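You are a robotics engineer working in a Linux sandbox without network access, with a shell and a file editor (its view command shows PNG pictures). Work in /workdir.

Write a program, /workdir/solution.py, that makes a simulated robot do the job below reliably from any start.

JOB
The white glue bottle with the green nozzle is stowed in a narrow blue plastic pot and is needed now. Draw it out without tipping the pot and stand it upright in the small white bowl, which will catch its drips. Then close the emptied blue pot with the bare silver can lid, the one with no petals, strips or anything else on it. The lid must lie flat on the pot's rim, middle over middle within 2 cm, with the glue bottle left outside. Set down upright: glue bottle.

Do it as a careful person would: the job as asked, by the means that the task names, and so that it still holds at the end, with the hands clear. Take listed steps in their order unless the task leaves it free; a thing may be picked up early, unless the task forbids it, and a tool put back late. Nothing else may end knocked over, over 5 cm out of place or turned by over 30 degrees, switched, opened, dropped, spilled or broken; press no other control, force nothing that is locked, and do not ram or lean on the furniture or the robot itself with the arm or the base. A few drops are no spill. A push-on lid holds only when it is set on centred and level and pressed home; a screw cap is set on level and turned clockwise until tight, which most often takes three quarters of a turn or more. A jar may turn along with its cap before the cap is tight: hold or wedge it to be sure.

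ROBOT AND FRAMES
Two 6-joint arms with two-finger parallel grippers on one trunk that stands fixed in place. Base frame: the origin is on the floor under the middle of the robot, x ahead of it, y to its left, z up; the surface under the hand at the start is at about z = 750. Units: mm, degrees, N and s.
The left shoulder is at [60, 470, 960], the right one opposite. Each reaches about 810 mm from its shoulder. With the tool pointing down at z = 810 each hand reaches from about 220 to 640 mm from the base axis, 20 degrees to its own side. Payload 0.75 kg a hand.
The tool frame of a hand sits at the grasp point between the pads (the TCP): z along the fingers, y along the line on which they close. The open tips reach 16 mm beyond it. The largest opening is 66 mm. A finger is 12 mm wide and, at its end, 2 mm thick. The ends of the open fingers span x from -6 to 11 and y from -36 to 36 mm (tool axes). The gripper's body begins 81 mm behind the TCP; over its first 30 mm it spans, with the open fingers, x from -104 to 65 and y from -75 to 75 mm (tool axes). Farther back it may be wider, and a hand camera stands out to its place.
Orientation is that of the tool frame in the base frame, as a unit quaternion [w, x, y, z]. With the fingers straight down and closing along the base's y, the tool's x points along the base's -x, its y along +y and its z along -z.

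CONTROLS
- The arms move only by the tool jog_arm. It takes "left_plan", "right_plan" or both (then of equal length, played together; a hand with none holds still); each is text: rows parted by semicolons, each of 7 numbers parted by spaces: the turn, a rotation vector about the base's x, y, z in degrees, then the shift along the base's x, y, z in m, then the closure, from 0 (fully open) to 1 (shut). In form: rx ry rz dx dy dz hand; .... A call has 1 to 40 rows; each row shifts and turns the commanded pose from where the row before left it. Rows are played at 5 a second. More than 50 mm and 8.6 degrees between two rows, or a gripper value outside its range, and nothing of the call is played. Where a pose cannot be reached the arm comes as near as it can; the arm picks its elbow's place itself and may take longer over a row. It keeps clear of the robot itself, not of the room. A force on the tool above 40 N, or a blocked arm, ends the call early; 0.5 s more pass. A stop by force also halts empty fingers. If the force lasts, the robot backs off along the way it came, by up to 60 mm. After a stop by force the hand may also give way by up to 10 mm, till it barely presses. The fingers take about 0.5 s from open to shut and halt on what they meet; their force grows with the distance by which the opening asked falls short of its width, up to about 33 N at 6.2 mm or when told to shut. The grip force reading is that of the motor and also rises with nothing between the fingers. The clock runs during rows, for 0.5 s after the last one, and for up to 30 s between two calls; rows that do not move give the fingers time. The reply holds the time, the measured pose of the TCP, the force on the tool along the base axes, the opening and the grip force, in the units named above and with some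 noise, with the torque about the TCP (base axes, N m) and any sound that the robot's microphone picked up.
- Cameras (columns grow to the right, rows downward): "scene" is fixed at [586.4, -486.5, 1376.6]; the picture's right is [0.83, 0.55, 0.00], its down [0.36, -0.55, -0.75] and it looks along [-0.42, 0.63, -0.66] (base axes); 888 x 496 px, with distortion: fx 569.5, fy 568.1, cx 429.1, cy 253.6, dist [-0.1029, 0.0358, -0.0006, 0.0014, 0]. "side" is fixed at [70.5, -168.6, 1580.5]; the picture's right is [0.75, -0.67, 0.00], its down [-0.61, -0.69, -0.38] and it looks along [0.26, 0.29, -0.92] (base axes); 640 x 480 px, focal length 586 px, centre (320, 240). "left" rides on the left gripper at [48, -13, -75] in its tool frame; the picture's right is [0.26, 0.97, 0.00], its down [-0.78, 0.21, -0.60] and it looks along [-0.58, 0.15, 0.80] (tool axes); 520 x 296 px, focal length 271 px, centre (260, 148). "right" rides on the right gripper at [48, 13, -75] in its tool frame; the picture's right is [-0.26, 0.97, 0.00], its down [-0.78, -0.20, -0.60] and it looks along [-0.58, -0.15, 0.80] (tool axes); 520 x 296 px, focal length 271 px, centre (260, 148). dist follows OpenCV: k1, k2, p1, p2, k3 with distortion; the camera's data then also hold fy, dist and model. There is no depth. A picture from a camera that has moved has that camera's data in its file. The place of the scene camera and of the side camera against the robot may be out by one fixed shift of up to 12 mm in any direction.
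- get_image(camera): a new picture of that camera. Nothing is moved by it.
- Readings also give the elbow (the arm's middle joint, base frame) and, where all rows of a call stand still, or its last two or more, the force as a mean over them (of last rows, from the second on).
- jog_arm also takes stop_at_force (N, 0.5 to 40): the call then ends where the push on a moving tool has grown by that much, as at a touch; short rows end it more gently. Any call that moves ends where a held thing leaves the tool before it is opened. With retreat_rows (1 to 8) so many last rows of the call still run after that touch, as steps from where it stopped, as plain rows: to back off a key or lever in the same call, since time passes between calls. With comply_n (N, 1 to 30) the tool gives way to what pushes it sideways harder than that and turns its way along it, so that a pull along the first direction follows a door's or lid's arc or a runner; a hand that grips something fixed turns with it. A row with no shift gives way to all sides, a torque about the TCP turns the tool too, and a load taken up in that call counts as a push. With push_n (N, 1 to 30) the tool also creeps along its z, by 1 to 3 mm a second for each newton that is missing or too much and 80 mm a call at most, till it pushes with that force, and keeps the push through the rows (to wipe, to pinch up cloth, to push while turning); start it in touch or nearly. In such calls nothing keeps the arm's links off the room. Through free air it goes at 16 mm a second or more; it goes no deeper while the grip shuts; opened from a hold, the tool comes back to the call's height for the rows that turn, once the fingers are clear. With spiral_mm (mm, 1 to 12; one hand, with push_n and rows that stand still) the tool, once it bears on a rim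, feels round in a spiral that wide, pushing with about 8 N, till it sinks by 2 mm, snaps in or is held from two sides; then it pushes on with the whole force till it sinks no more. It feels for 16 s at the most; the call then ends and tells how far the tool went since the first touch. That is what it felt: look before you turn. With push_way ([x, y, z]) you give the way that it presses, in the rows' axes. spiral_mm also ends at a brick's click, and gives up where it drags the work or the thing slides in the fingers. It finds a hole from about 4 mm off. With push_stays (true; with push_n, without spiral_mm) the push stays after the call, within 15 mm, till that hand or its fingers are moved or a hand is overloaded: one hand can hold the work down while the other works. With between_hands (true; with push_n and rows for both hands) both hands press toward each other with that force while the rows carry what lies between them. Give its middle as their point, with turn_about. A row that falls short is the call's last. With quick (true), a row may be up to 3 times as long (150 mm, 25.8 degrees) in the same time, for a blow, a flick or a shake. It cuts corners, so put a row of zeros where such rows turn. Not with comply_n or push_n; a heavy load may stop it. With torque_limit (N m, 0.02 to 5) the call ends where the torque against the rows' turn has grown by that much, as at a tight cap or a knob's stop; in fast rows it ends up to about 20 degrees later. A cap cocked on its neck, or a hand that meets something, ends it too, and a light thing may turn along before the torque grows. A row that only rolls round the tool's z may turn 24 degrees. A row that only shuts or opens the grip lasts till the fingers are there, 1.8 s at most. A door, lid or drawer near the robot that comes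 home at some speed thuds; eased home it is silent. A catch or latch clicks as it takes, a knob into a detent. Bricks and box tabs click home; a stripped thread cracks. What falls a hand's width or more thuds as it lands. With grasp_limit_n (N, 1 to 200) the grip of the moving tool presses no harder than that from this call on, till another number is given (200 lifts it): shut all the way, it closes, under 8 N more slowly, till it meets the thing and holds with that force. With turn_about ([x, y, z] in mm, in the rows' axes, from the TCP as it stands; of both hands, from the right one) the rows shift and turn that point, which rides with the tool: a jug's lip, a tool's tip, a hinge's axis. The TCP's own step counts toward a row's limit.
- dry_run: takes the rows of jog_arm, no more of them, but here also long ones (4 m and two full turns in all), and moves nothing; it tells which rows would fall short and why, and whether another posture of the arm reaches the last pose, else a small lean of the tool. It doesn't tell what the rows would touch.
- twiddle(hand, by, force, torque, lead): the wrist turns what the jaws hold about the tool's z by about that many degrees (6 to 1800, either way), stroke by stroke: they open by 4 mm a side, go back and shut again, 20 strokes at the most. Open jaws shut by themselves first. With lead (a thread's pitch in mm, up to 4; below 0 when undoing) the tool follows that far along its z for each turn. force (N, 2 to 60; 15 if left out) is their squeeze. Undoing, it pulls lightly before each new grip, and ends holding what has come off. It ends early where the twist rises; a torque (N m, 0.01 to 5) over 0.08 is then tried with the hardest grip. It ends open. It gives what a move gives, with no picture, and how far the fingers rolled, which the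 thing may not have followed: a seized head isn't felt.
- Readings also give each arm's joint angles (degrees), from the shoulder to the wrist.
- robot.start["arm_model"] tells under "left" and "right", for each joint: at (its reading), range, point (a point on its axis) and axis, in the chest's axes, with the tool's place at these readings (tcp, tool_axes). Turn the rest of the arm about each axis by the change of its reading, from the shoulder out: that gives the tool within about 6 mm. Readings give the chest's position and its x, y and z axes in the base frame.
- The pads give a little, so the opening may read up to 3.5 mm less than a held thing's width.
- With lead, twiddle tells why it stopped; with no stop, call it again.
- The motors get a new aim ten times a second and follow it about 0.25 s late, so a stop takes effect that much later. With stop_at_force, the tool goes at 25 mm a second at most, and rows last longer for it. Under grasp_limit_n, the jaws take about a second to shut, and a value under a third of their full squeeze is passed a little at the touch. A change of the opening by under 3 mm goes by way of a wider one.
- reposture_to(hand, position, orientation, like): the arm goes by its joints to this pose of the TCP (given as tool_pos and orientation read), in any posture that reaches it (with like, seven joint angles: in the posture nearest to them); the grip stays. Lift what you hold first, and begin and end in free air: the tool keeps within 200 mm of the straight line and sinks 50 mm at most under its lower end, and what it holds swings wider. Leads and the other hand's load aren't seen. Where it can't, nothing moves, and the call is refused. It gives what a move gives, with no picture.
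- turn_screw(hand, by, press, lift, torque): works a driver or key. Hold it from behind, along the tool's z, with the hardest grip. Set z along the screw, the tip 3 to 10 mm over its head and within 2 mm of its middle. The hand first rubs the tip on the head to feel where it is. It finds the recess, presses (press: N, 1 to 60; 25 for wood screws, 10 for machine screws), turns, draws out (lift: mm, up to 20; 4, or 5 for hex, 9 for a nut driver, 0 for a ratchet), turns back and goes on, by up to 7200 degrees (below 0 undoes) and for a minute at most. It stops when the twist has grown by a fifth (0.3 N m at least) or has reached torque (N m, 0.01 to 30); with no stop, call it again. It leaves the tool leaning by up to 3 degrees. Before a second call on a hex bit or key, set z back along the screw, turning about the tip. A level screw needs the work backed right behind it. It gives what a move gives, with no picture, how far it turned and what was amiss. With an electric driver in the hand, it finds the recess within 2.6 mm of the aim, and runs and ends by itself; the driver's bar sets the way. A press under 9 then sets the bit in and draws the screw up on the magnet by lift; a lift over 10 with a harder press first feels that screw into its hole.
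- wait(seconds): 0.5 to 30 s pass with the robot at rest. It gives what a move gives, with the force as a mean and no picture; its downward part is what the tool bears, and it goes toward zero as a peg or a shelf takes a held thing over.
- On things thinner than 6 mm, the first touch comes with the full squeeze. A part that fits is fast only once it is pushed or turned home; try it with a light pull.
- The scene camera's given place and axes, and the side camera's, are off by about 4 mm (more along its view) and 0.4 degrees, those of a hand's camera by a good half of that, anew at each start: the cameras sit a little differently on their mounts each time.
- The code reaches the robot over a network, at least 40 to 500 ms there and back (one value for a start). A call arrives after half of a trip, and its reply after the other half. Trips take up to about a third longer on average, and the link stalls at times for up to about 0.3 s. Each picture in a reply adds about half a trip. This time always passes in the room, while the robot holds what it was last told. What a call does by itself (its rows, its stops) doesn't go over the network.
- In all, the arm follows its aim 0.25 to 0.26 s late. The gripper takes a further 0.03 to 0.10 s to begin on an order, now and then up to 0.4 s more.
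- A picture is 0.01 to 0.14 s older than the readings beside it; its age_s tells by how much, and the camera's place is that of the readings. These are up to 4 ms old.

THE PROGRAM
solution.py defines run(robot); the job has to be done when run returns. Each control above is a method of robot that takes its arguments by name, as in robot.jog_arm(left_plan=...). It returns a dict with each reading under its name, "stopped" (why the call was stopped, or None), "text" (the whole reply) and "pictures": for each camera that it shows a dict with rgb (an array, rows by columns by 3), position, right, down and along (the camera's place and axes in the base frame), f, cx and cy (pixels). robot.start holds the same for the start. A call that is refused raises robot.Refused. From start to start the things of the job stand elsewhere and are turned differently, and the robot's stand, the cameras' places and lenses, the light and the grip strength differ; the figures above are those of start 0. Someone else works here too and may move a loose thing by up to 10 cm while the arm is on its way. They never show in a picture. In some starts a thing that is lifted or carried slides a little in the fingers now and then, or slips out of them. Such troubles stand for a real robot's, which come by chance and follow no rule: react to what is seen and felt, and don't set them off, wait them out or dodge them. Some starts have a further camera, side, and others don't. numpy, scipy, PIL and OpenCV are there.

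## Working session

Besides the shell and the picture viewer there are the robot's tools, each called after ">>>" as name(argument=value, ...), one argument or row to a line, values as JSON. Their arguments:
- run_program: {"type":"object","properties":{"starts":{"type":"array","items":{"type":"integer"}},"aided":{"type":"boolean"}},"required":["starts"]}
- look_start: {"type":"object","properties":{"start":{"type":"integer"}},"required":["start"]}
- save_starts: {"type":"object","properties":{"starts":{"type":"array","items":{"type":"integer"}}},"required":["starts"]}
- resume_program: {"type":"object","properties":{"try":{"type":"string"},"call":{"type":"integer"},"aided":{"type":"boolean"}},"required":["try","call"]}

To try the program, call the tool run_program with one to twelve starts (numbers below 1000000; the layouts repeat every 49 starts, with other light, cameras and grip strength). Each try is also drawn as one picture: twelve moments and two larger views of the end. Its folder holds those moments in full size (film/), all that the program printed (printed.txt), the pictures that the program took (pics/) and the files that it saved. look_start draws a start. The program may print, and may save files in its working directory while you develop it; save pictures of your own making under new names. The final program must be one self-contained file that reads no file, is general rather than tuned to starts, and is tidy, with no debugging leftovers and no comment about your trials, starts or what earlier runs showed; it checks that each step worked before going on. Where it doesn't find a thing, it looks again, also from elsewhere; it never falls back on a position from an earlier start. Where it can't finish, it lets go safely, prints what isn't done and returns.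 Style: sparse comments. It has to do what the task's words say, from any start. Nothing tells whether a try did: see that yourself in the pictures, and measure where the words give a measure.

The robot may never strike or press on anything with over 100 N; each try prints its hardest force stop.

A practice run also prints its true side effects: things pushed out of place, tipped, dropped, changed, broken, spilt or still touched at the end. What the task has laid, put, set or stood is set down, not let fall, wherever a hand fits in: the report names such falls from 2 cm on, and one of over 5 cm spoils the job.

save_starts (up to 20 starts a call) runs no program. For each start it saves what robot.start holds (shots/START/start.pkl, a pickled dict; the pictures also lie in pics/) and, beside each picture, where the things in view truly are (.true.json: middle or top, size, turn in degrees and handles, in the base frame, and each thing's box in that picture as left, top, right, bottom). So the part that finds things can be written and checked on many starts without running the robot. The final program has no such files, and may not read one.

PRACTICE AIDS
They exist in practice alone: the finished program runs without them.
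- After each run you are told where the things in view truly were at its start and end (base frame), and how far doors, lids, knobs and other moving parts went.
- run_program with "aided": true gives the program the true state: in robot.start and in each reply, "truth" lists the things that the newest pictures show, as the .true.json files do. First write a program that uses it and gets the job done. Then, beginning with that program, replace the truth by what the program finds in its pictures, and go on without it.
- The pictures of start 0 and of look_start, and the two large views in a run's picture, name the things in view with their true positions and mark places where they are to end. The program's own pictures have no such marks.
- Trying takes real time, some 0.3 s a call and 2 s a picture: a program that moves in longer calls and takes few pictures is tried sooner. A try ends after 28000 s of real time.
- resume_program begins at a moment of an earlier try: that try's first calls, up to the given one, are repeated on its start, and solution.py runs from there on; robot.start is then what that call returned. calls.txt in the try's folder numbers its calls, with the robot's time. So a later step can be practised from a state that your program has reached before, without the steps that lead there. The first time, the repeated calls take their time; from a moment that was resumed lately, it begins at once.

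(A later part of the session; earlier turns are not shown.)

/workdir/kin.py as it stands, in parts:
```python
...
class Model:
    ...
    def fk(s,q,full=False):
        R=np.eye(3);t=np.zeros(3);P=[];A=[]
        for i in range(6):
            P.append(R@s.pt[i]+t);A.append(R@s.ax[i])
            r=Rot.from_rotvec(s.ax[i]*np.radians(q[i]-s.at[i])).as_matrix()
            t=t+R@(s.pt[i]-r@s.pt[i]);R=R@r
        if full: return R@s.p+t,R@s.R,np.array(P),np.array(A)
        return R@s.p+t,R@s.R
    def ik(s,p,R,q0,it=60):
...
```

View /workdir/v/a.png

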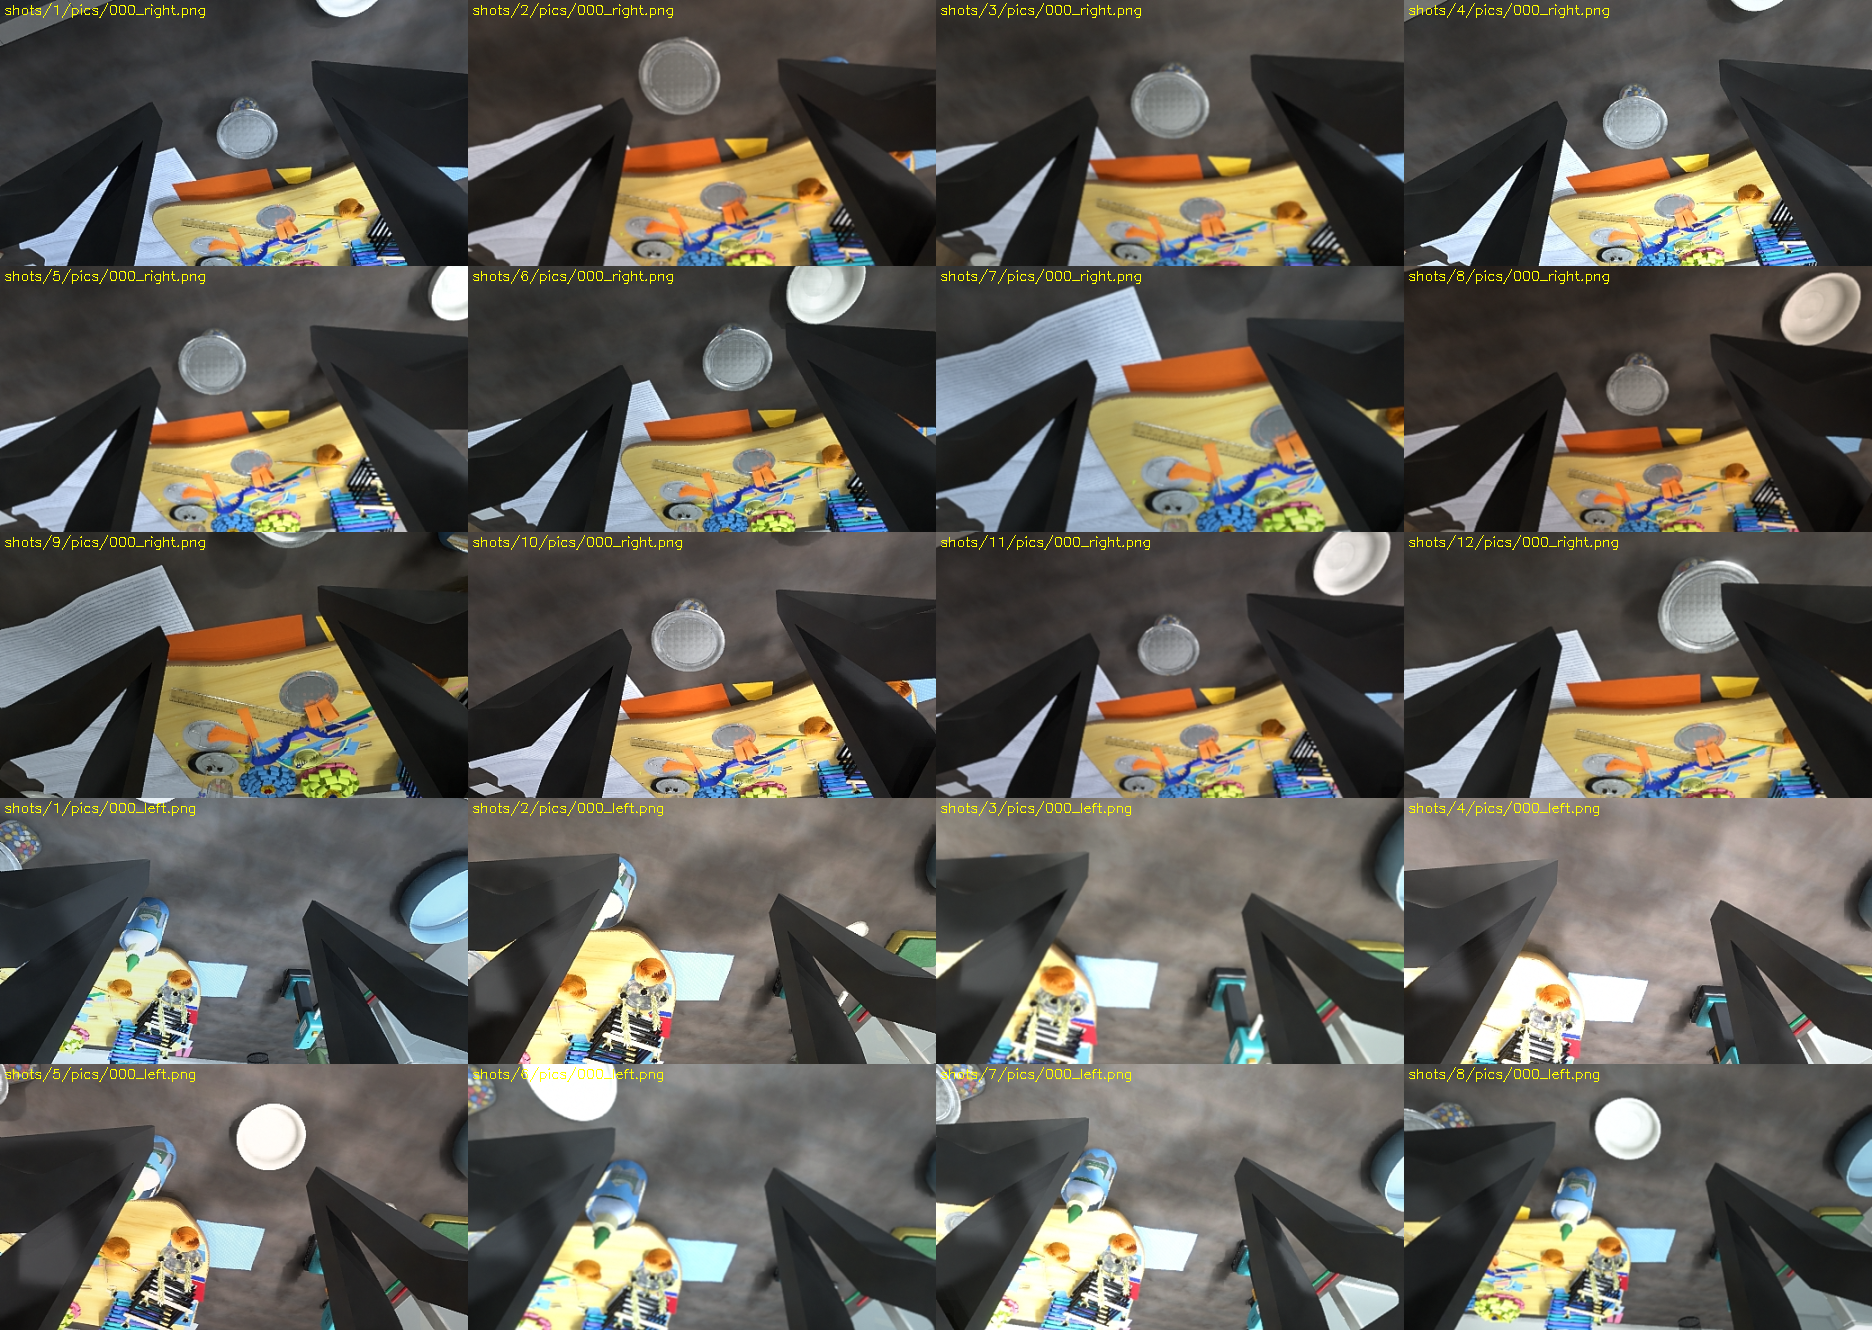

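```bash
cd /workdir; cat > solution.py <<'EOF'
import numpy as np, pickle, time
from scipy.spatial.transform import Rotation as Rot
def tool(az,pitch,roll):
    a,p=np.radians([az,pitch])
    z=np.array([np.cos(a)*np.cos(p),np.sin(a)*np.cos(p),-np.sin(p)])
    y=np.array([-np.sin(a),np.cos(a),0]);x=np.cross(y,z)
    return np.c_[x,y,z]@Rot.from_euler('z',roll,degrees=True).as_matrix()
def quat(R): return list(np.roll(Rot.from_matrix(R).as_quat(),1))
def run(robot):
    log=[]; S={'r':robot.start}; C={}
    def step(h,d,n=1,rv=(0,0,0),g=0):
        row=' '.join('%.5f'%v for v in [*(np.array(rv)/n),*(np.array(d)/n/1000),g])
        S['r']=robot.jog_arm(**{h+'_plan':';'.join([row]*n)})
        C[h]=(C[h][0]+d,Rot.from_rotvec(rv,degrees=True).as_matrix()@C[h][1]); rec(h,'jog')
    def rec(h,tag): log.append((h,tag,C[h],{k:v for k,v in S['r'].items() if k not in('pictures','truth')}))
    def rep(h,p,R,like):
        S['r']=robot.reposture_to(hand=h,position=list(p),orientation=quat(R),like=like);C[h]=(np.array(p,float),R);rec(h,'rep')
    rep('right',[330,-330,1000],tool(30,90,0),[27,-8,0,110,0,78,0])
    rep('left',[440,70,1020],tool(-30,60,180),[46,30,0,60,-14,53,-150])
    def series(h):
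        S['r']=robot.wait(seconds=1);rec(h,'wait')
        for i in range(10): step(h,(0,0,-5))
        S['r']=robot.wait(seconds=2);rec(h,'wait')
        for i in range(10): step(h,(0,0,5))
        S['r']=robot.wait(seconds=2);rec(h,'wait')
        for d in [(3,0,0),(-3,0,0),(0,3,0),(0,-3,0)]:
            for i in range(6): step(h,d)
        for n in (2,5,10):
            step(h,(0,0,-50),n);S['r']=robot.wait(seconds=1);rec(h,'wait')
            step(h,(0,0,50),n);S['r']=robot.wait(seconds=1);rec(h,'wait')
        step(h,(0,0,0),3)
    series('left')
    step('left',(-100,200,0),10)
    rep('right',[370,-260,950],tool(80,10,90),[10,33,0,125,-80,-79,100])
    series('right')
    pickle.dump((robot.start['arm_model'],robot.start['chest position'],log),open('log.pkl','wb'))
EOF
```

```text
(no output)
```

>>> run_program(
  starts=[1],
  aided=true,
)

```text
start 1: the program ran to its end; ended at 147 s after 124 calls; force stops 0; side effects: none; picture: runs/005_start1/film.png
truly, at the start (base frame, mm): glue bottle middle [520.0, 40.0, 812.0], turned -90.0 degrees; bead bowl top [268.0, 27.0, 757.0], turned -87.0 degrees; bare can lid middle [430.0, -160.0, 836.0], turned -90.0 degrees; plastic pot middle [520.0, 40.0, 796.0], turned -90.0 degrees; bowl middle [268.0, 27.0, 769.0], turned -87.0 degrees; glue nozzle middle [520.0, 40.0, 883.0], turned to 180.0 degrees (shut 0.0, open 180.0); bead jar middle [430.0, -160.0, 792.0], turned -90.0 degrees; glue bottle collar middle [520.0, 40.0, 865.0], turned -90.0 degrees
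truly, at the end (base frame, mm): glue bottle middle [520.0, 40.0, 812.0], turned -90.0 degrees; bead bowl top [268.0, 27.0, 757.0], turned -87.0 degrees; bare can lid middle [430.0, -160.0, 836.0], turned -90.0 degrees; plastic pot middle [520.0, 40.0, 796.0], turned -90.0 degrees; bead jar middle [430.0, -160.0, 792.0], turned -90.0 degrees; hot glue stick middle [581.0, 388.0, 884.0], slid to 0.0 (shut 0.0, open 44.0); paper sheet middle [620.0, -270.0, 751.0]; glue nozzle middle [520.0, 40.0, 883.0], turned to 180.0 degrees (shut 0.0, open 180.0); glue bottle collar middle [520.0, 40.0, 865.0], turned -90.0 degrees; glue gun switch middle [621.0, 395.0, 907.0], slid to 0.0 (shut 0.0, open 12.0); bowl middle [268.0, 27.0, 769.0], turned -87.0 degrees; paper sheet middle [633.0, -99.0, 750.0]; glue gun middle [671.0, 404.0, 838.0], turned 10.0 degrees; can lid with two petals middle [709.0, -169.0, 791.0], turned -90.0 degrees; water bowl middle [340.0, 560.0, 778.0], turned -90.0 degrees; glue gun trigger middle [666.0, 403.0, 849.0], slid to -0.0 (shut 0.0, open 10.0)
truly, parts that move: glue nozzle turns from 0 (shut) to 180 (open) degrees: 180 at the start, 180 to 180 on the way, 180 at the end; hot glue stick slides from 0 (shut) to 44 (open) mm: 0 at the start, 0 to 0 on the way, 0 at the end; glue gun switch slides from 0 (shut) to 12 (open) mm: 0 at the start, 0 to 0 on the way, 0 at the end; glue gun trigger slides from 0 (shut) to 10 (open) mm: -0 at the start, -0 to -0 on the way, -0 at the end
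```

```bash
cd /workdir; python3 - <<'EOF'
import pickle,glob,numpy as np
from kin import *
np.set_printoptions(precision=1,suppress=True,linewidth=170,floatmode='fixed')
am,ch,log=pickle.load(open(sorted(glob.glob('runs/*/log.pkl'))[-1],'rb'))
st={'arm_model':am,'chest position':ch}
M={h:Model(st,h) for h in('left','right')}
for h,tag,(p,R),r in log:
    q=np.array(r[h+'_joint angles'])[[0,1,3,4,5,6]]
    qc,e=M[h].ik(p,R,q)
    pm=np.array(r[h+'_tool_pos'])
    print(h[0],tag,p.astype(int),pm-p,'qc',qc,'lag',qc-q,'fk',M[h].fk(q)[0]-pm,np.array(r[h+'_ft_force']).astype(int))
EOF
```

```text
r rep [ 330 -330 1000] [ 0.7  1.8 -7.6] qc [ 27.4  -9.1 111.7   0.0  77.4  -2.6] lag [-0.4 -1.8  0.3  0.2 -0.3 -0.4] fk [ 0.2  0.2 -0.2] [12  7  2]
l rep [ 440   70 1020] [-3.0  1.4 -8.0] qc [  50.1   19.9   75.6  -11.9   56.6 -155.9] lag [-0.0 -0.3 -0.7 -0.2 -0.2 -0.1] fk [ 0.4  0.3 -0.2] [-6  8 -1]
l wait [ 440   70 1020] [-2.6  1.3 -7.8] qc [  50.1   19.9   75.6  -11.9   56.6 -155.9] lag [-0.0 -0.3 -0.7 -0.1 -0.1 -0.1] fk [ 0.4  0.4 -0.2] [-5  6  0]
l jog [ 440   70 1015] [-1.0 -0.6 -2.6] qc [  50.1   20.0   76.4  -12.0   55.7 -155.7] lag [-0.0 -0.2 -0.0 -0.1 -0.1  0.1] fk [0.3 0.3 0.4] [ 2 -4  7]
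l jog [ 440   70 1010] [-1.7  0.2 -3.0] qc [  50.1   20.1   77.1  -12.1   54.8 -155.5] lag [-0.0 -0.2 -0.3 -0.0 -0.2  0.0] fk [ 0.5  0.5 -0.6] [ 3 -5  6]
l jog [ 440   70 1005] [-1.3  0.1 -1.3] qc [  50.1   20.3   77.9  -12.3   54.0 -155.2] lag [-0.0 -0.1 -0.1 -0.1 -0.2  0.1] fk [ 0.3  0.4 -1.1] [ 3 -4  7]
l jog [ 440   70 1000] [-1.3 -0.1 -1.0] qc [  50.1   20.4   78.6  -12.4   53.1 -155.0] lag [-0.0  0.0 -0.1 -0.1 -0.2  0.2] fk [0.2 0.4 0.3] [ 3 -3  8]
l jog [440  70 995] [-1.6  0.5 -1.8] qc [  50.1   20.6   79.3  -12.5   52.2 -154.8] lag [-0.0 -0.0 -0.3 -0.1 -0.2  0.0] fk [ 0.0  0.2 -0.4] [ 2 -2  7]
l jog [440  70 990] [-1.2  0.3 -0.8] qc [  50.1   20.8   80.0  -12.7   51.4 -154.5] lag [-0.0 -0.0 -0.1 -0.1 -0.3 -0.0] fk [-0.0  0.3 -0.5] [ 3 -3  8]
l jog [440  70 985] [-1.1 -0.2 -1.2] qc [  50.1   21.0   80.7  -12.9   50.5 -154.3] lag [-0.0 -0.1  0.1 -0.2 -0.4  0.0] fk [ 0.2  0.3 -0.1] [ 2 -4  7]
l jog [440  70 980] [-1.4  0.4 -2.6] qc [  50.1   21.2   81.3  -13.0   49.7 -154.0] lag [-0.0 -0.1 -0.3 -0.0 -0.1 -0.1] fk [ 0.3  0.3 -0.4] [ 3 -3  7]
l jog [440  70 975] [-1.4  0.3 -2.1] qc [  50.1   21.4   82.0  -13.2   48.9 -153.8] lag [-0.0 -0.1 -0.1 -0.1 -0.1  0.0] fk [0.4 0.0 0.1] [ 3 -4  7]
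l jog [440  70 970] [-1.0  0.0 -1.6] qc [  50.1   21.6   82.6  -13.4   48.0 -153.5] lag [-0.0 -0.2 -0.0 -0.1 -0.2  0.0] fk [ 0.3  0.1 -0.3] [ 2 -4  6]
l wait [440  70 970] [-1.3  0.4 -2.8] qc [  50.1   21.6   82.6  -13.4   48.0 -153.5] lag [-0.0 -0.2 -0.2 -0.1 -0.2  0.0] fk [ 0.1  0.3 -0.4] [ 1 -2  6]
l jog [440  70 975] [-1.9  1.1 -8.2] qc [  50.1   21.4   82.0  -13.2   48.9 -153.8] lag [-0.0 -0.4 -0.8  0.1  0.5 -0.3] fk [ 0.4  0.2 -0.3] [-5  7 -1]
l jog [440  70 980] [ -2.1   1.9 -11.7] qc [  50.1   21.2   81.3  -13.0   49.7 -154.0] lag [-0.0 -0.6 -1.0  0.2  0.4 -0.3] fk [ 0.3 -0.0  0.1] [-11  13  -5]
l jog [440  70 985] [ -1.9   1.6 -14.1] qc [  50.1   21.0   80.7  -12.9   50.5 -154.3] lag [-0.0 -0.8 -1.0  0.1  0.4 -0.2] fk [0.1 0.2 0.2] [-10  11  -5]
l jog [440  70 990] [ -2.1   2.0 -16.9] qc [  50.1   20.8   80.0  -12.7   51.4 -154.5] lag [-0.0 -1.0 -1.2  0.1  0.5 -0.2] fk [-0.1 -0.0 -0.0] [-9 10 -7]
l jog [440  70 995] [ -1.3   0.9 -16.1] qc [  50.1   20.6   79.3  -12.5   52.2 -154.8] lag [-0.0 -1.2 -0.8  0.2  0.3 -0.3] fk [ 0.2  0.1 -0.0] [-8 10 -6]
l jog [ 440   70 1000] [ -1.9   1.8 -20.5] qc [  50.1   20.4   78.6  -12.4   53.1 -155.0] lag [-0.0 -1.4 -1.2  0.1  0.5 -0.2] fk [ 0.1 -0.2  0.2] [-7  8 -8]
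l jog [ 440   70 1005] [ -1.4   1.3 -20.7] qc [  50.1   20.3   77.9  -12.3   54.0 -155.2] lag [-0.0 -1.5 -1.0  0.1  0.4 -0.1] fk [ 0.0 -0.0 -0.1] [-5  6 -7]
l jog [ 440   70 1010] [ -1.8   1.7 -23.4] qc [  50.1   20.1   77.1  -12.1   54.8 -155.5] lag [-0.0 -1.7 -1.3  0.1  0.4 -0.1] fk [-0.0 -0.1 -0.4] [-5  4 -9]
l jog [ 440   70 1015] [ -1.5   1.8 -25.2] qc [  50.1   20.0   76.4  -12.0   55.7 -155.7] lag [-0.0 -1.8 -1.4  0.2  0.6 -0.2] fk [ 0.0 -0.2 -0.6] [-4  5 -8]
l jog [ 440   70 1020] [ -1.2   1.5 -25.5] qc [  50.1   19.9   75.6  -11.9   56.6 -155.9] lag [-0.0 -1.8 -1.3  0.1  0.5 -0.2] fk [-0.2 -0.2  0.1] [-3  3 -9]
l wait [ 440   70 1020] [ -0.8   1.0 -23.6] qc [  50.1   19.9   75.6  -11.9   56.6 -155.9] lag [-0.0 -1.8 -1.1  0.1  0.4 -0.2] fk [-0.3 -0.1 -0.6] [ 0  0 -6]
l jog [ 443   70 1020] [ -3.1  -0.3 -20.0] qc [  49.8   20.3   75.0  -11.7   56.7 -156.3] lag [-0.2 -1.4 -1.1  0.2  0.3 -0.4] fk [ 0.6  0.5 -0.5] [-7  7 -8]
l jog [ 446   70 1020] [ -3.1   0.1 -16.2] qc [  49.5   20.7   74.3  -11.5   56.9 -156.7] lag [-0.2 -1.0 -1.2  0.2  0.4 -0.3] fk [ 0.6  0.3 -0.6] [-9 10 -7]
l jog [ 449   70 1020] [ -3.0   0.2 -11.0] qc [  49.2   21.1   73.7  -11.3   57.1 -157.1] lag [-0.2 -0.6 -1.0  0.2  0.3 -0.3] fk [ 0.5  0.4 -0.9] [-12  13  -6]
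l jog [ 452   70 1020] [-2.8  0.0 -7.8] qc [  48.9   21.5   73.1  -11.1   57.2 -157.4] lag [-0.2 -0.3 -0.8  0.2  0.2 -0.1] fk [ 0.5  0.5 -0.1] [-14  16  -7]
l jog [ 455   70 1020] [-2.2  0.4 -8.0] qc [  48.6   22.0   72.4  -11.0   57.4 -157.8] lag [-0.2 -0.2 -0.9  0.0  0.3 -0.1] fk [-0.2 -0.0 -0.0] [-14  16  -7]
l jog [ 458   70 1020] [-2.7  0.5 -8.6] qc [  48.4   22.4   71.7  -10.8   57.6 -158.2] lag [-0.1 -0.2 -1.1  0.1  0.4 -0.3] fk [ 0.4  0.4 -0.1] [-14  15  -7]
l jog [ 455   70 1020] [ 0.6  0.2 -8.4] qc [  48.6   22.0   72.4  -11.0   57.4 -157.8] lag [ 0.1 -0.7 -0.2 -0.1  0.1  0.1] fk [ 0.5  0.4 -0.1] [0 1 2]
l jog [ 452   70 1020] [  1.7   0.8 -11.5] qc [  48.9   21.5   73.1  -11.1   57.2 -157.4] lag [ 0.2 -1.2 -0.0 -0.1 -0.1  0.2] fk [ 0.0 -0.1 -0.4] [ 9 -9  6]
l jog [ 449   70 1020] [  2.1   0.1 -14.3] qc [  49.2   21.1   73.7  -11.3   57.1 -157.1] lag [ 0.2 -1.6  0.2 -0.2 -0.1  0.2] fk [-0.0 -0.4 -0.1] [ 10 -11   5]
l jog [ 446   70 1020] [  1.2  -0.5 -19.1] qc [  49.5   20.7   74.3  -11.5   56.9 -156.7] lag [ 0.1 -2.0  0.0 -0.1 -0.1  0.0] fk [ 0.2 -0.3 -0.2] [ 13 -14   5]
l jog [ 443   70 1020] [  2.3  -0.5 -21.9] qc [  49.8   20.3   75.0  -11.7   56.7 -156.3] lag [ 0.2 -2.4  0.2 -0.2 -0.3  0.1] fk [-0.3 -0.0 -0.7] [ 16 -15   5]
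l jog [ 440   70 1020] [  2.1  -0.3 -24.0] qc [  50.1   19.9   75.6  -11.9   56.6 -155.9] lag [ 0.3 -2.5 -0.0 -0.1 -0.1  0.1] fk [ 0.6  0.6 -0.4] [ 16 -18   3]
l jog [ 440   73 1020] [  0.8  -1.6 -23.8] qc [  49.8   19.4   76.3  -11.8   56.3 -156.1] lag [ 0.0 -2.6  0.2  0.0 -0.3 -0.1] fk [0.7 0.3 0.0] [ 15 -18   4]
l jog [ 440   76 1020] [ -0.4  -2.8 -23.8] qc [  49.6   19.0   77.0  -11.7   56.0 -156.4] lag [-0.2 -2.5  0.0  0.1 -0.2 -0.3] fk [ 0.1  0.4 -0.6] [ 15 -19   3]
l jog [ 440   79 1020] [ -0.8  -3.3 -23.3] qc [  49.3   18.5   77.7  -11.6   55.7 -156.6] lag [-0.3 -2.5  0.1  0.2 -0.3 -0.4] fk [ 0.5  0.7 -0.1] [ 14 -18   3]
l jog [ 440   82 1020] [  0.0  -3.1 -23.0] qc [  49.1   18.0   78.4  -11.5   55.5 -156.8] lag [-0.2 -2.6  0.3  0.1 -0.2 -0.2] fk [ 0.5 -0.0  0.4] [ 14 -18   4]
l jog [ 440   85 1020] [  0.3  -2.9 -22.4] qc [  48.8   17.6   79.1  -11.3   55.2 -157.1] lag [-0.2 -2.5  0.2  0.2 -0.2 -0.2] fk [ 0.2  0.4 -0.4] [ 14 -18   4]
l jog [ 440   88 1020] [  0.2  -2.7 -22.2] qc [  48.6   17.1   79.8  -11.2   54.9 -157.3] lag [-0.2 -2.5  0.3  0.1 -0.3 -0.1] fk [-0.1 -0.3  0.3] [ 14 -17   4]
l jog [ 440   85 1020] [  0.2   0.7 -22.2] qc [  48.8   17.6   79.1  -11.3   55.2 -157.1] lag [ 0.1 -2.0 -0.5 -0.0 -0.0  0.0] fk [ 0.3  0.2 -0.4] [ 1  0 -5]
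l jog [ 440   82 1020] [ -0.4   1.6 -20.4] qc [  49.1   18.0   78.4  -11.5   55.5 -156.8] lag [ 0.2 -1.6 -1.0 -0.1  0.3  0.1] fk [ 0.3  0.6 -0.8] [-5  7 -8]
l jog [ 440   79 1020] [ -0.6   2.3 -16.8] qc [  49.3   18.5   77.7  -11.6   55.7 -156.6] lag [ 0.2 -1.1 -1.1 -0.2  0.4  0.1] fk [ 0.5  0.1 -0.5] [-7 11 -7]
l jog [ 440   76 1020] [ -1.3   2.1 -12.5] qc [  49.6   19.0   77.0  -11.7   56.0 -156.4] lag [ 0.2 -0.6 -1.2 -0.1  0.4  0.0] fk [ 0.5  0.7 -1.1] [-10  14  -6]
l jog [ 440   73 1020] [-2.0  2.5 -9.0] qc [  49.8   19.4   76.3  -11.8   56.3 -156.1] lag [ 0.1 -0.2 -1.2 -0.1  0.4 -0.0] fk [ 0.6  0.3 -0.3] [-13  15  -6]
l jog [ 440   70 1020] [-1.4  2.9 -8.1] qc [  50.1   19.9   75.6  -11.9   56.6 -155.9] lag [ 0.2 -0.1 -1.1 -0.1  0.4 -0.0] fk [0.4 0.0 0.1] [-12  16  -6]
l jog [440  70 970] [-0.5  1.8 -1.8] qc [  50.1   21.6   82.6  -13.4   48.0 -153.5] lag [ 0.1  0.0 -0.3 -0.1 -0.2 -0.1] fk [-0.3 -0.1 -0.2] [ 3 -3  7]
l wait [440  70 970] [-0.8  1.7 -3.4] qc [  50.1   21.6   82.6  -13.4   48.0 -153.5] lag [ 0.1 -0.1 -0.5  0.0  0.0 -0.1] fk [-0.1  0.3 -0.5] [ 2 -1  6]
l jog [ 440   70 1020] [  0.1   0.4 -21.4] qc [  50.1   19.9   75.6  -11.9   56.6 -155.9] lag [ 0.1 -1.7 -0.8  0.1  0.5 -0.0] fk [0.4 0.1 0.3] [-6  7 -7]
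l wait [ 440   70 1020] [  0.3   0.3 -20.3] qc [  50.1   19.9   75.6  -11.9   56.6 -155.9] lag [ 0.1 -1.7 -0.6  0.0  0.3 -0.0] fk [ 0.1 -0.0  0.2] [-6  7 -7]
l jog [440  70 970] [-0.4  1.0 -3.4] qc [  50.1   21.6   82.6  -13.4   48.0 -153.5] lag [ 0.1 -0.2 -0.2  0.0  0.0 -0.1] fk [ 0.4 -0.0  0.5] [ 3 -2  7]
l wait [440  70 970] [-0.6  1.3 -4.5] qc [  50.1   21.6   82.6  -13.4   48.0 -153.5] lag [ 0.1 -0.3 -0.4  0.0  0.1 -0.1] fk [ 0.2  0.1 -0.5] [ 2 -2  6]
l jog [ 440   70 1020] [ -0.5   1.8 -25.5] qc [  50.1   19.9   75.6  -11.9   56.6 -155.9] lag [ 0.1 -1.9 -1.2  0.2  0.5 -0.3] fk [ 0.3 -0.0 -0.1] [-2  5 -9]
l wait [ 440   70 1020] [ -0.6   1.3 -24.5] qc [  50.1   19.9   75.6  -11.9   56.6 -155.9] lag [ 0.1 -1.9 -1.1  0.2  0.4 -0.3] fk [ 0.5  0.4 -0.6] [-2  3 -8]
l jog [440  70 970] [ 0.0 -0.4 -1.6] qc [  50.1   21.6   82.6  -13.3   48.0 -153.5] lag [ 0.1 -0.4  0.3 -0.1 -0.3  0.2] fk [ 0.5  0.2 -0.4] [ 2 -3  7]
l wait [440  70 970] [-0.5  0.4 -4.1] qc [  50.1   21.6   82.6  -13.4   48.0 -153.5] lag [ 0.1 -0.4 -0.1 -0.1 -0.1  0.1] fk [ 0.4  0.4 -0.2] [ 0 -1  5]
l jog [ 440   70 1020] [ -0.6   1.6 -26.6] qc [  50.1   19.9   75.6  -11.9   56.6 -155.9] lag [ 0.1 -2.0 -1.2  0.2  0.4 -0.3] fk [ 0.3  0.4 -0.1] [-3  4 -9]
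l wait [ 440   70 1020] [ -0.6   1.4 -25.6] qc [  50.1   19.9   75.6  -11.9   56.6 -155.9] lag [ 0.1 -2.0 -1.1  0.2  0.3 -0.3] fk [ 0.3  0.6 -0.6] [-1  2 -8]
l jog [ 440   70 1020] [ -0.4   1.2 -24.9] qc [  50.1   19.9   75.6  -11.9   56.6 -155.9] lag [ 0.1 -2.0 -1.0  0.2  0.3 -0.3] fk [ 0.4  0.5 -0.6] [ 0  1 -7]
l jog [ 340  270 1020] [ 1.5 -3.4 -8.8] qc [  37.8  -20.1  123.4   -5.4   47.0 -169.6] lag [-0.5 -1.7  0.1  0.3  0.4 -0.5] fk [ 0.0 -0.3  0.0] [ 10 -10   3]
r rep [ 370 -260  950] [ 1.5  0.3 -1.2] qc [  3.4  12.0 136.8 -83.8 -74.6 121.6] lag [-0.1 -0.1  0.3 -0.0 -0.5  0.4] fk [ 0.2  0.2 -0.0] [3 1 5]
r wait [ 370 -260  950] [ 1.1  0.3 -1.5] qc [  3.4  12.0 136.8 -83.8 -74.6 121.6] lag [-0.1 -0.1  0.2 -0.0 -0.5  0.4] fk [ 0.1  0.1 -0.1] [2 1 4]
r jog [ 370 -260  945] [ 0.7  0.2 -0.9] qc [  3.4  12.9 136.8 -83.5 -74.7 120.5] lag [-0.1  0.0  0.2  0.3 -0.5 -0.1] fk [0.1 0.3 0.1] [4 2 6]
r jog [ 370 -260  940] [ 0.3  0.0 -0.7] qc [  3.4  13.9 136.9 -83.3 -74.8 119.4] lag [-0.0  0.1  0.1  0.2 -0.5 -0.0] fk [ 0.3 -0.1 -0.0] [5 1 6]
r jog [ 370 -260  935] [ 0.3  0.2 -1.1] qc [  3.4  15.0 137.0 -83.0 -74.9 118.3] lag [-0.0  0.1  0.2  0.2 -0.5 -0.0] fk [ 0.5 -0.3 -0.0] [4 0 6]
r jog [ 370 -260  930] [-0.2  0.2 -2.0] qc [  3.4  16.0 137.0 -82.7 -75.1 117.2] lag [-0.0 -0.0  0.1  0.3 -0.5 -0.1] fk [ 0.2 -0.2  0.3] [1 0 5]
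r jog [ 370 -260  925] [-0.3 -0.5 -2.5] qc [  3.4  17.0 137.0 -82.4 -75.2 116.1] lag [ 0.1 -0.2  0.1  0.4 -0.4  0.0] fk [ 0.3 -0.0 -0.1] [0 1 5]
r jog [ 370 -260  920] [-0.2 -0.7 -1.4] qc [  3.4  18.1 137.0 -82.1 -75.3 115.1] lag [ 0.1  0.1  0.1  0.4 -0.4 -0.1] fk [0.4 0.2 0.1] [3 0 5]
r jog [ 370 -260  915] [-0.4 -0.8 -1.6] qc [  3.4  19.1 137.0 -81.9 -75.5 114.0] lag [ 0.1  0.0  0.1  0.3 -0.4 -0.1] fk [0.4 0.3 0.2] [1 0 5]
r jog [ 370 -260  910] [-0.6 -0.7 -2.6] qc [  3.4  20.2 136.9 -81.6 -75.6 113.0] lag [ 0.1 -0.2 -0.1  0.3 -0.3  0.1] fk [-0.4  0.2 -0.4] [-1  0  5]
r jog [ 370 -260  905] [-1.0 -0.6 -2.1] qc [  3.4  21.2 136.8 -81.4 -75.8 112.0] lag [ 0.1  0.0 -0.2  0.3 -0.4 -0.2] fk [-0.2  0.1  0.2] [0 0 5]
r jog [ 370 -260  900] [-1.6 -0.6 -2.8] qc [  3.4  22.3 136.8 -81.1 -75.9 111.0] lag [ 0.1 -0.2 -0.2  0.3 -0.4 -0.2] fk [-0.2 -0.0 -0.6] [-4 -1  6]
r wait [ 370 -260  900] [-1.5 -0.5 -2.9] qc [  3.4  22.3 136.8 -81.1 -75.9 111.0] lag [ 0.1 -0.2 -0.1  0.3 -0.4 -0.2] fk [ 0.3 -0.1 -0.3] [-4  0  6]
r jog [ 370 -260  905] [-1.6 -0.5 -8.0] qc [  3.4  21.2 136.8 -81.4 -75.8 112.0] lag [ 0.1 -1.3 -0.1  0.0 -0.3  0.1] fk [ 0.4 -0.1 -0.2] [ 0  0 -4]
r jog [ 370 -260  910] [ -1.5  -0.4 -10.8] qc [  3.4  20.2 136.9 -81.6 -75.6 113.0] lag [ 0.1 -1.9  0.0 -0.1 -0.1  0.2] fk [ 0.4 -0.1 -0.3] [  6   0 -10]
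r jog [ 370 -260  915] [ -1.3  -0.2 -10.1] qc [  3.4  19.1 137.0 -81.9 -75.5 114.0] lag [ 0.1 -1.9  0.1 -0.2  0.0  0.2] fk [ 0.7 -0.2 -0.1] [  6   0 -11]
r jog [ 370 -260  920] [-0.8 -0.1 -9.5] qc [  3.4  18.1 137.0 -82.1 -75.3 115.1] lag [-0.0 -1.8  0.1 -0.2 -0.0  0.2] fk [ 0.5  0.2 -0.4] [  9   0 -10]
r jog [ 370 -260  925] [ -0.8   0.3 -10.6] qc [  3.4  17.0 137.0 -82.4 -75.2 116.1] lag [-0.0 -2.0 -0.0 -0.2 -0.0  0.2] fk [-0.1 -0.2 -0.3] [  5   0 -11]
r jog [ 370 -260  930] [ -1.3   0.2 -10.6] qc [  3.4  16.0 137.0 -82.7 -75.1 117.2] lag [-0.0 -1.9 -0.0 -0.1  0.0  0.2] fk [ 0.1 -0.0  0.0] [  7   0 -10]
r jog [ 370 -260  935] [ -1.8   0.3 -10.2] qc [  3.4  15.0 137.0 -83.0 -74.9 118.3] lag [-0.0 -1.8 -0.0 -0.1  0.1  0.3] fk [ 0.6 -0.1  0.0] [  9   0 -10]
r jog [ 370 -260  940] [-1.8  0.3 -9.6] qc [  3.4  13.9 136.9 -83.3 -74.8 119.4] lag [-0.0 -1.7 -0.1 -0.1 -0.0  0.2] fk [ 0.6 -0.2  0.1] [  7   0 -10]
r jog [ 370 -260  945] [ -2.2   0.3 -10.3] qc [  3.4  12.9 136.8 -83.5 -74.7 120.5] lag [-0.0 -1.8 -0.2  0.1  0.0 -0.0] fk [ 0.4 -0.1 -0.1] [  4   0 -10]
r jog [ 370 -260  950] [ -2.8   0.0 -10.9] qc [  3.4  12.0 136.8 -83.8 -74.6 121.6] lag [-0.0 -1.8 -0.2  0.1  0.0  0.1] fk [ 0.7  0.2 -0.3] [  2   0 -10]
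r wait [ 370 -260  950] [ -2.4  -0.1 -10.4] qc [  3.4  12.0 136.8 -83.8 -74.6 121.6] lag [-0.0 -1.7 -0.2  0.2  0.0  0.1] fk [ 0.0  0.3 -0.4] [  1   1 -10]
r jog [ 373 -260  950] [ -4.8   0.0 -10.2] qc [  3.3  12.3 136.1 -83.9 -74.6 121.9] lag [ 0.0 -1.4 -0.7  0.1  0.0  0.1] fk [ 0.8 -0.3  0.1] [-5  0 -8]
r jog [ 376 -260  950] [-4.0  0.2 -7.8] qc [  3.3  12.7 135.5 -84.0 -74.5 122.2] lag [-0.0 -1.0 -0.6  0.1  0.1  0.1] fk [ 0.3 -0.3 -0.1] [-8  0 -3]
r jog [ 379 -260  950] [-4.9  0.0 -6.7] qc [  3.2  13.0 134.8 -84.2 -74.5 122.5] lag [-0.1 -0.7 -0.9  0.0 -0.0  0.2] fk [ 0.2 -0.0 -0.3] [-7  0  0]
r jog [ 382 -260  950] [-4.1  0.4 -4.3] qc [  3.2  13.4 134.2 -84.3 -74.5 122.7] lag [-0.1 -0.3 -0.7  0.0 -0.0 -0.1] fk [ 0.2 -0.2 -0.1] [-9  0  1]
r jog [ 385 -260  950] [-4.1  0.4 -2.3] qc [  3.2  13.7 133.6 -84.4 -74.5 123.0] lag [-0.1  0.0 -0.6  0.1 -0.0 -0.1] fk [0.1 0.1 0.0] [-11   0   2]
r jog [ 388 -260  950] [-4.3 -0.1 -2.4] qc [  3.1  14.1 132.9 -84.5 -74.5 123.3] lag [-0.1  0.1 -0.7  0.2 -0.0 -0.1] fk [0.1 0.2 0.1] [-11   0   4]
r jog [ 385 -260  950] [-1.1 -0.1 -2.5] qc [  3.2  13.7 133.6 -84.4 -74.5 123.0] lag [-0.0 -0.4 -0.0  0.3 -0.0 -0.4] fk [-0.1  0.2 -0.4] [1 0 2]
r jog [ 382 -260  950] [ 0.6 -0.2 -3.6] qc [  3.2  13.4 134.2 -84.3 -74.5 122.7] lag [ 0.0 -0.7  0.3  0.4 -0.1 -0.4] fk [-0.2  0.2 -0.6] [8 0 0]
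r jog [ 379 -260  950] [ 0.3 -0.5 -5.8] qc [  3.2  13.0 134.8 -84.2 -74.5 122.5] lag [ 0.0 -1.1  0.2  0.4 -0.1 -0.2] fk [-0.1  0.2 -0.7] [ 9  0 -2]
r jog [ 376 -260  950] [-0.1 -0.6 -7.8] qc [  3.3  12.7 135.5 -84.0 -74.5 122.2] lag [ 0.1 -1.4  0.2  0.5 -0.1 -0.2] fk [-0.0  0.1 -0.9] [10  0 -5]
r jog [ 373 -260  950] [ 0.1 -0.3 -9.7] qc [  3.3  12.3 136.1 -83.9 -74.6 121.9] lag [ 0.0 -1.7  0.2  0.3 -0.2 -0.2] fk [0.2 0.1 0.0] [12 -1 -7]
r jog [ 370 -260  950] [ 0.5 -0.3 -9.6] qc [  3.4  12.0 136.8 -83.8 -74.6 121.6] lag [ 0.1 -1.7  0.3  0.3 -0.2 -0.3] fk [ 0.1 -0.0 -0.3] [12  0 -7]
r jog [ 370 -257  950] [-0.1 -0.9 -9.5] qc [  4.0  12.0 136.7 -83.3 -74.2 121.6] lag [ 0.2 -1.7  0.2  0.3 -0.0 -0.3] fk [ 0.6  0.0 -0.1] [11 -1 -8]
r jog [ 370 -254  950] [-0.4 -0.6 -9.2] qc [  4.6  12.0 136.7 -82.8 -73.9 121.5] lag [ 0.1 -1.7  0.2  0.2 -0.0 -0.2] fk [ 0.6  0.1 -0.3] [ 9  0 -6]
r jog [ 370 -251  950] [-0.9 -0.4 -9.2] qc [  5.2  12.0 136.6 -82.2 -73.6 121.5] lag [ 0.1 -1.7  0.1  0.3 -0.0 -0.2] fk [ 0.7 -0.2 -0.4] [ 6 -1 -6]
r jog [ 370 -248  950] [-1.1 -0.2 -9.1] qc [  5.8  12.1 136.6 -81.7 -73.3 121.5] lag [ 0.0 -1.5 -0.0  0.2  0.0 -0.2] fk [-0.0  0.0 -0.2] [ 6 -1 -6]
r jog [ 370 -245  950] [-1.4 -0.5 -9.3] qc [  6.4  12.1 136.5 -81.2 -73.0 121.5] lag [ 0.0 -1.5 -0.1  0.2  0.0 -0.1] fk [-0.1  0.2 -0.0] [ 6 -1 -6]
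r jog [ 370 -242  950] [-2.1  0.0 -9.3] qc [  7.1  12.2 136.4 -80.6 -72.6 121.5] lag [-0.0 -1.4 -0.2  0.2 -0.0 -0.0] fk [ 0.2  0.0 -0.2] [ 7 -1 -5]
r jog [ 370 -245  950] [ -1.3   0.9 -10.0] qc [  6.4  12.1 136.5 -81.2 -73.0 121.5] lag [-0.3 -1.5 -0.1 -0.1 -0.4 -0.0] fk [ 0.1  0.0 -0.0] [ 2  1 -5]
r jog [ 370 -248  950] [ -0.6   0.6 -10.1] qc [  5.8  12.1 136.6 -81.7 -73.3 121.5] lag [-0.3 -1.5 -0.0 -0.1 -0.5  0.0] fk [ 0.0  0.4 -0.2] [ 6  1 -6]
r jog [ 370 -251  950] [ -0.7   1.3 -10.1] qc [  5.2  12.0 136.6 -82.2 -73.6 121.5] lag [-0.4 -1.6  0.0 -0.2 -0.6  0.0] fk [ 0.6  0.2 -0.2] [ 7  2 -7]
r jog [ 370 -254  950] [-0.5  1.3 -9.9] qc [  4.6  12.0 136.7 -82.8 -73.9 121.5] lag [-0.3 -1.5  0.1 -0.2 -0.5  0.0] fk [ 0.7 -0.1  0.4] [ 9  3 -6]
r jog [ 370 -257  950] [-0.3  1.0 -9.9] qc [  4.0  12.0 136.7 -83.3 -74.2 121.6] lag [-0.3 -1.5  0.0 -0.1 -0.5  0.1] fk [-0.0  0.2 -0.1] [ 6  3 -6]
r jog [ 370 -260  950] [ 0.1  1.0 -9.8] qc [  3.4  12.0 136.8 -83.8 -74.6 121.6] lag [-0.2 -1.5  0.1 -0.1 -0.6  0.1] fk [ 0.2 -0.2 -0.1] [ 7  2 -8]
r jog [ 370 -260  900] [-0.9 -0.3 -1.0] qc [  3.4  22.3 136.8 -81.1 -75.9 111.0] lag [-0.0  0.1  0.1  0.4 -0.4 -0.2] fk [ 0.4  0.3 -0.1] [4 1 4]
r wait [ 370 -260  900] [-1.2  0.0 -1.9] qc [  3.4  22.3 136.8 -81.1 -75.9 111.0] lag [-0.0 -0.1 -0.0  0.4 -0.3 -0.1] fk [-0.1  0.1 -0.3] [3 1 5]
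r jog [ 370 -260  950] [ -1.4  -0.2 -11.7] qc [  3.4  12.0 136.8 -83.8 -74.6 121.6] lag [ 0.1 -2.1 -0.0 -0.0  0.2  0.6] fk [0.5 0.0 0.3] [ 8  1 -9]
r wait [ 370 -260  950] [ -1.5  -0.3 -11.0] qc [  3.4  12.0 136.8 -83.8 -74.6 121.6] lag [ 0.1 -1.9 -0.1  0.1  0.1  0.4] fk [ 0.0  0.0 -0.1] [ 7  1 -9]
r jog [ 370 -260  900] [-1.0 -0.6 -2.0] qc [  3.4  22.3 136.8 -81.1 -75.9 111.0] lag [ 0.1  0.0 -0.1  0.2 -0.5 -0.2] fk [ 0.4 -0.1 -0.3] [0 0 6]
r wait [ 370 -260  900] [-1.4 -0.5 -3.0] qc [  3.4  22.3 136.8 -81.1 -75.9 111.0] lag [-0.0 -0.2 -0.1  0.2 -0.4 -0.0] fk [ 0.1  0.4 -0.1] [0 0 6]
r jog [ 370 -260  950] [ -1.5  -0.2 -11.0] qc [  3.4  12.0 136.8 -83.8 -74.6 121.6] lag [-0.0 -1.8 -0.1 -0.1 -0.1  0.2] fk [0.6 0.3 0.2] [ 3  0 -9]
r wait [ 370 -260  950] [ -1.3  -0.1 -10.2] qc [  3.4  12.0 136.8 -83.8 -74.6 121.6] lag [-0.0 -1.7 -0.1 -0.1 -0.1  0.1] fk [ 0.5  0.2 -0.0] [ 5  0 -9]
r jog [ 370 -260  900] [-1.3 -0.3 -2.5] qc [  3.4  22.3 136.8 -81.1 -75.9 111.0] lag [-0.0  0.0 -0.1  0.3 -0.5 -0.4] fk [0.1 0.2 0.1] [-4  0  6]
r wait [ 370 -260  900] [-1.3 -0.3 -2.7] qc [  3.4  22.3 136.8 -81.1 -75.9 111.0] lag [-0.0 -0.1 -0.1  0.2 -0.4 -0.3] fk [0.2 0.2 0.2] [-3  0  6]
r jog [ 370 -260  950] [ -1.5  -0.1 -10.9] qc [  3.4  12.0 136.8 -83.8 -74.6 121.6] lag [-0.0 -1.8 -0.1 -0.0 -0.1  0.1] fk [ 0.3  0.2 -0.1] [  2   0 -10]
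r wait [ 370 -260  950] [ -1.3  -0.1 -10.3] qc [  3.4  12.0 136.8 -83.8 -74.6 121.6] lag [-0.0 -1.7 -0.1 -0.0 -0.1 -0.0] fk [ 0.2  0.2 -0.1] [ 2  0 -9]
r jog [ 370 -260  950] [ -1.2  -0.1 -10.1] qc [  3.4  12.0 136.8 -83.8 -74.6 121.6] lag [-0.0 -1.7 -0.1 -0.0 -0.1 -0.0] fk [ 0.1  0.2 -0.3] [ 1  0 -9]
```

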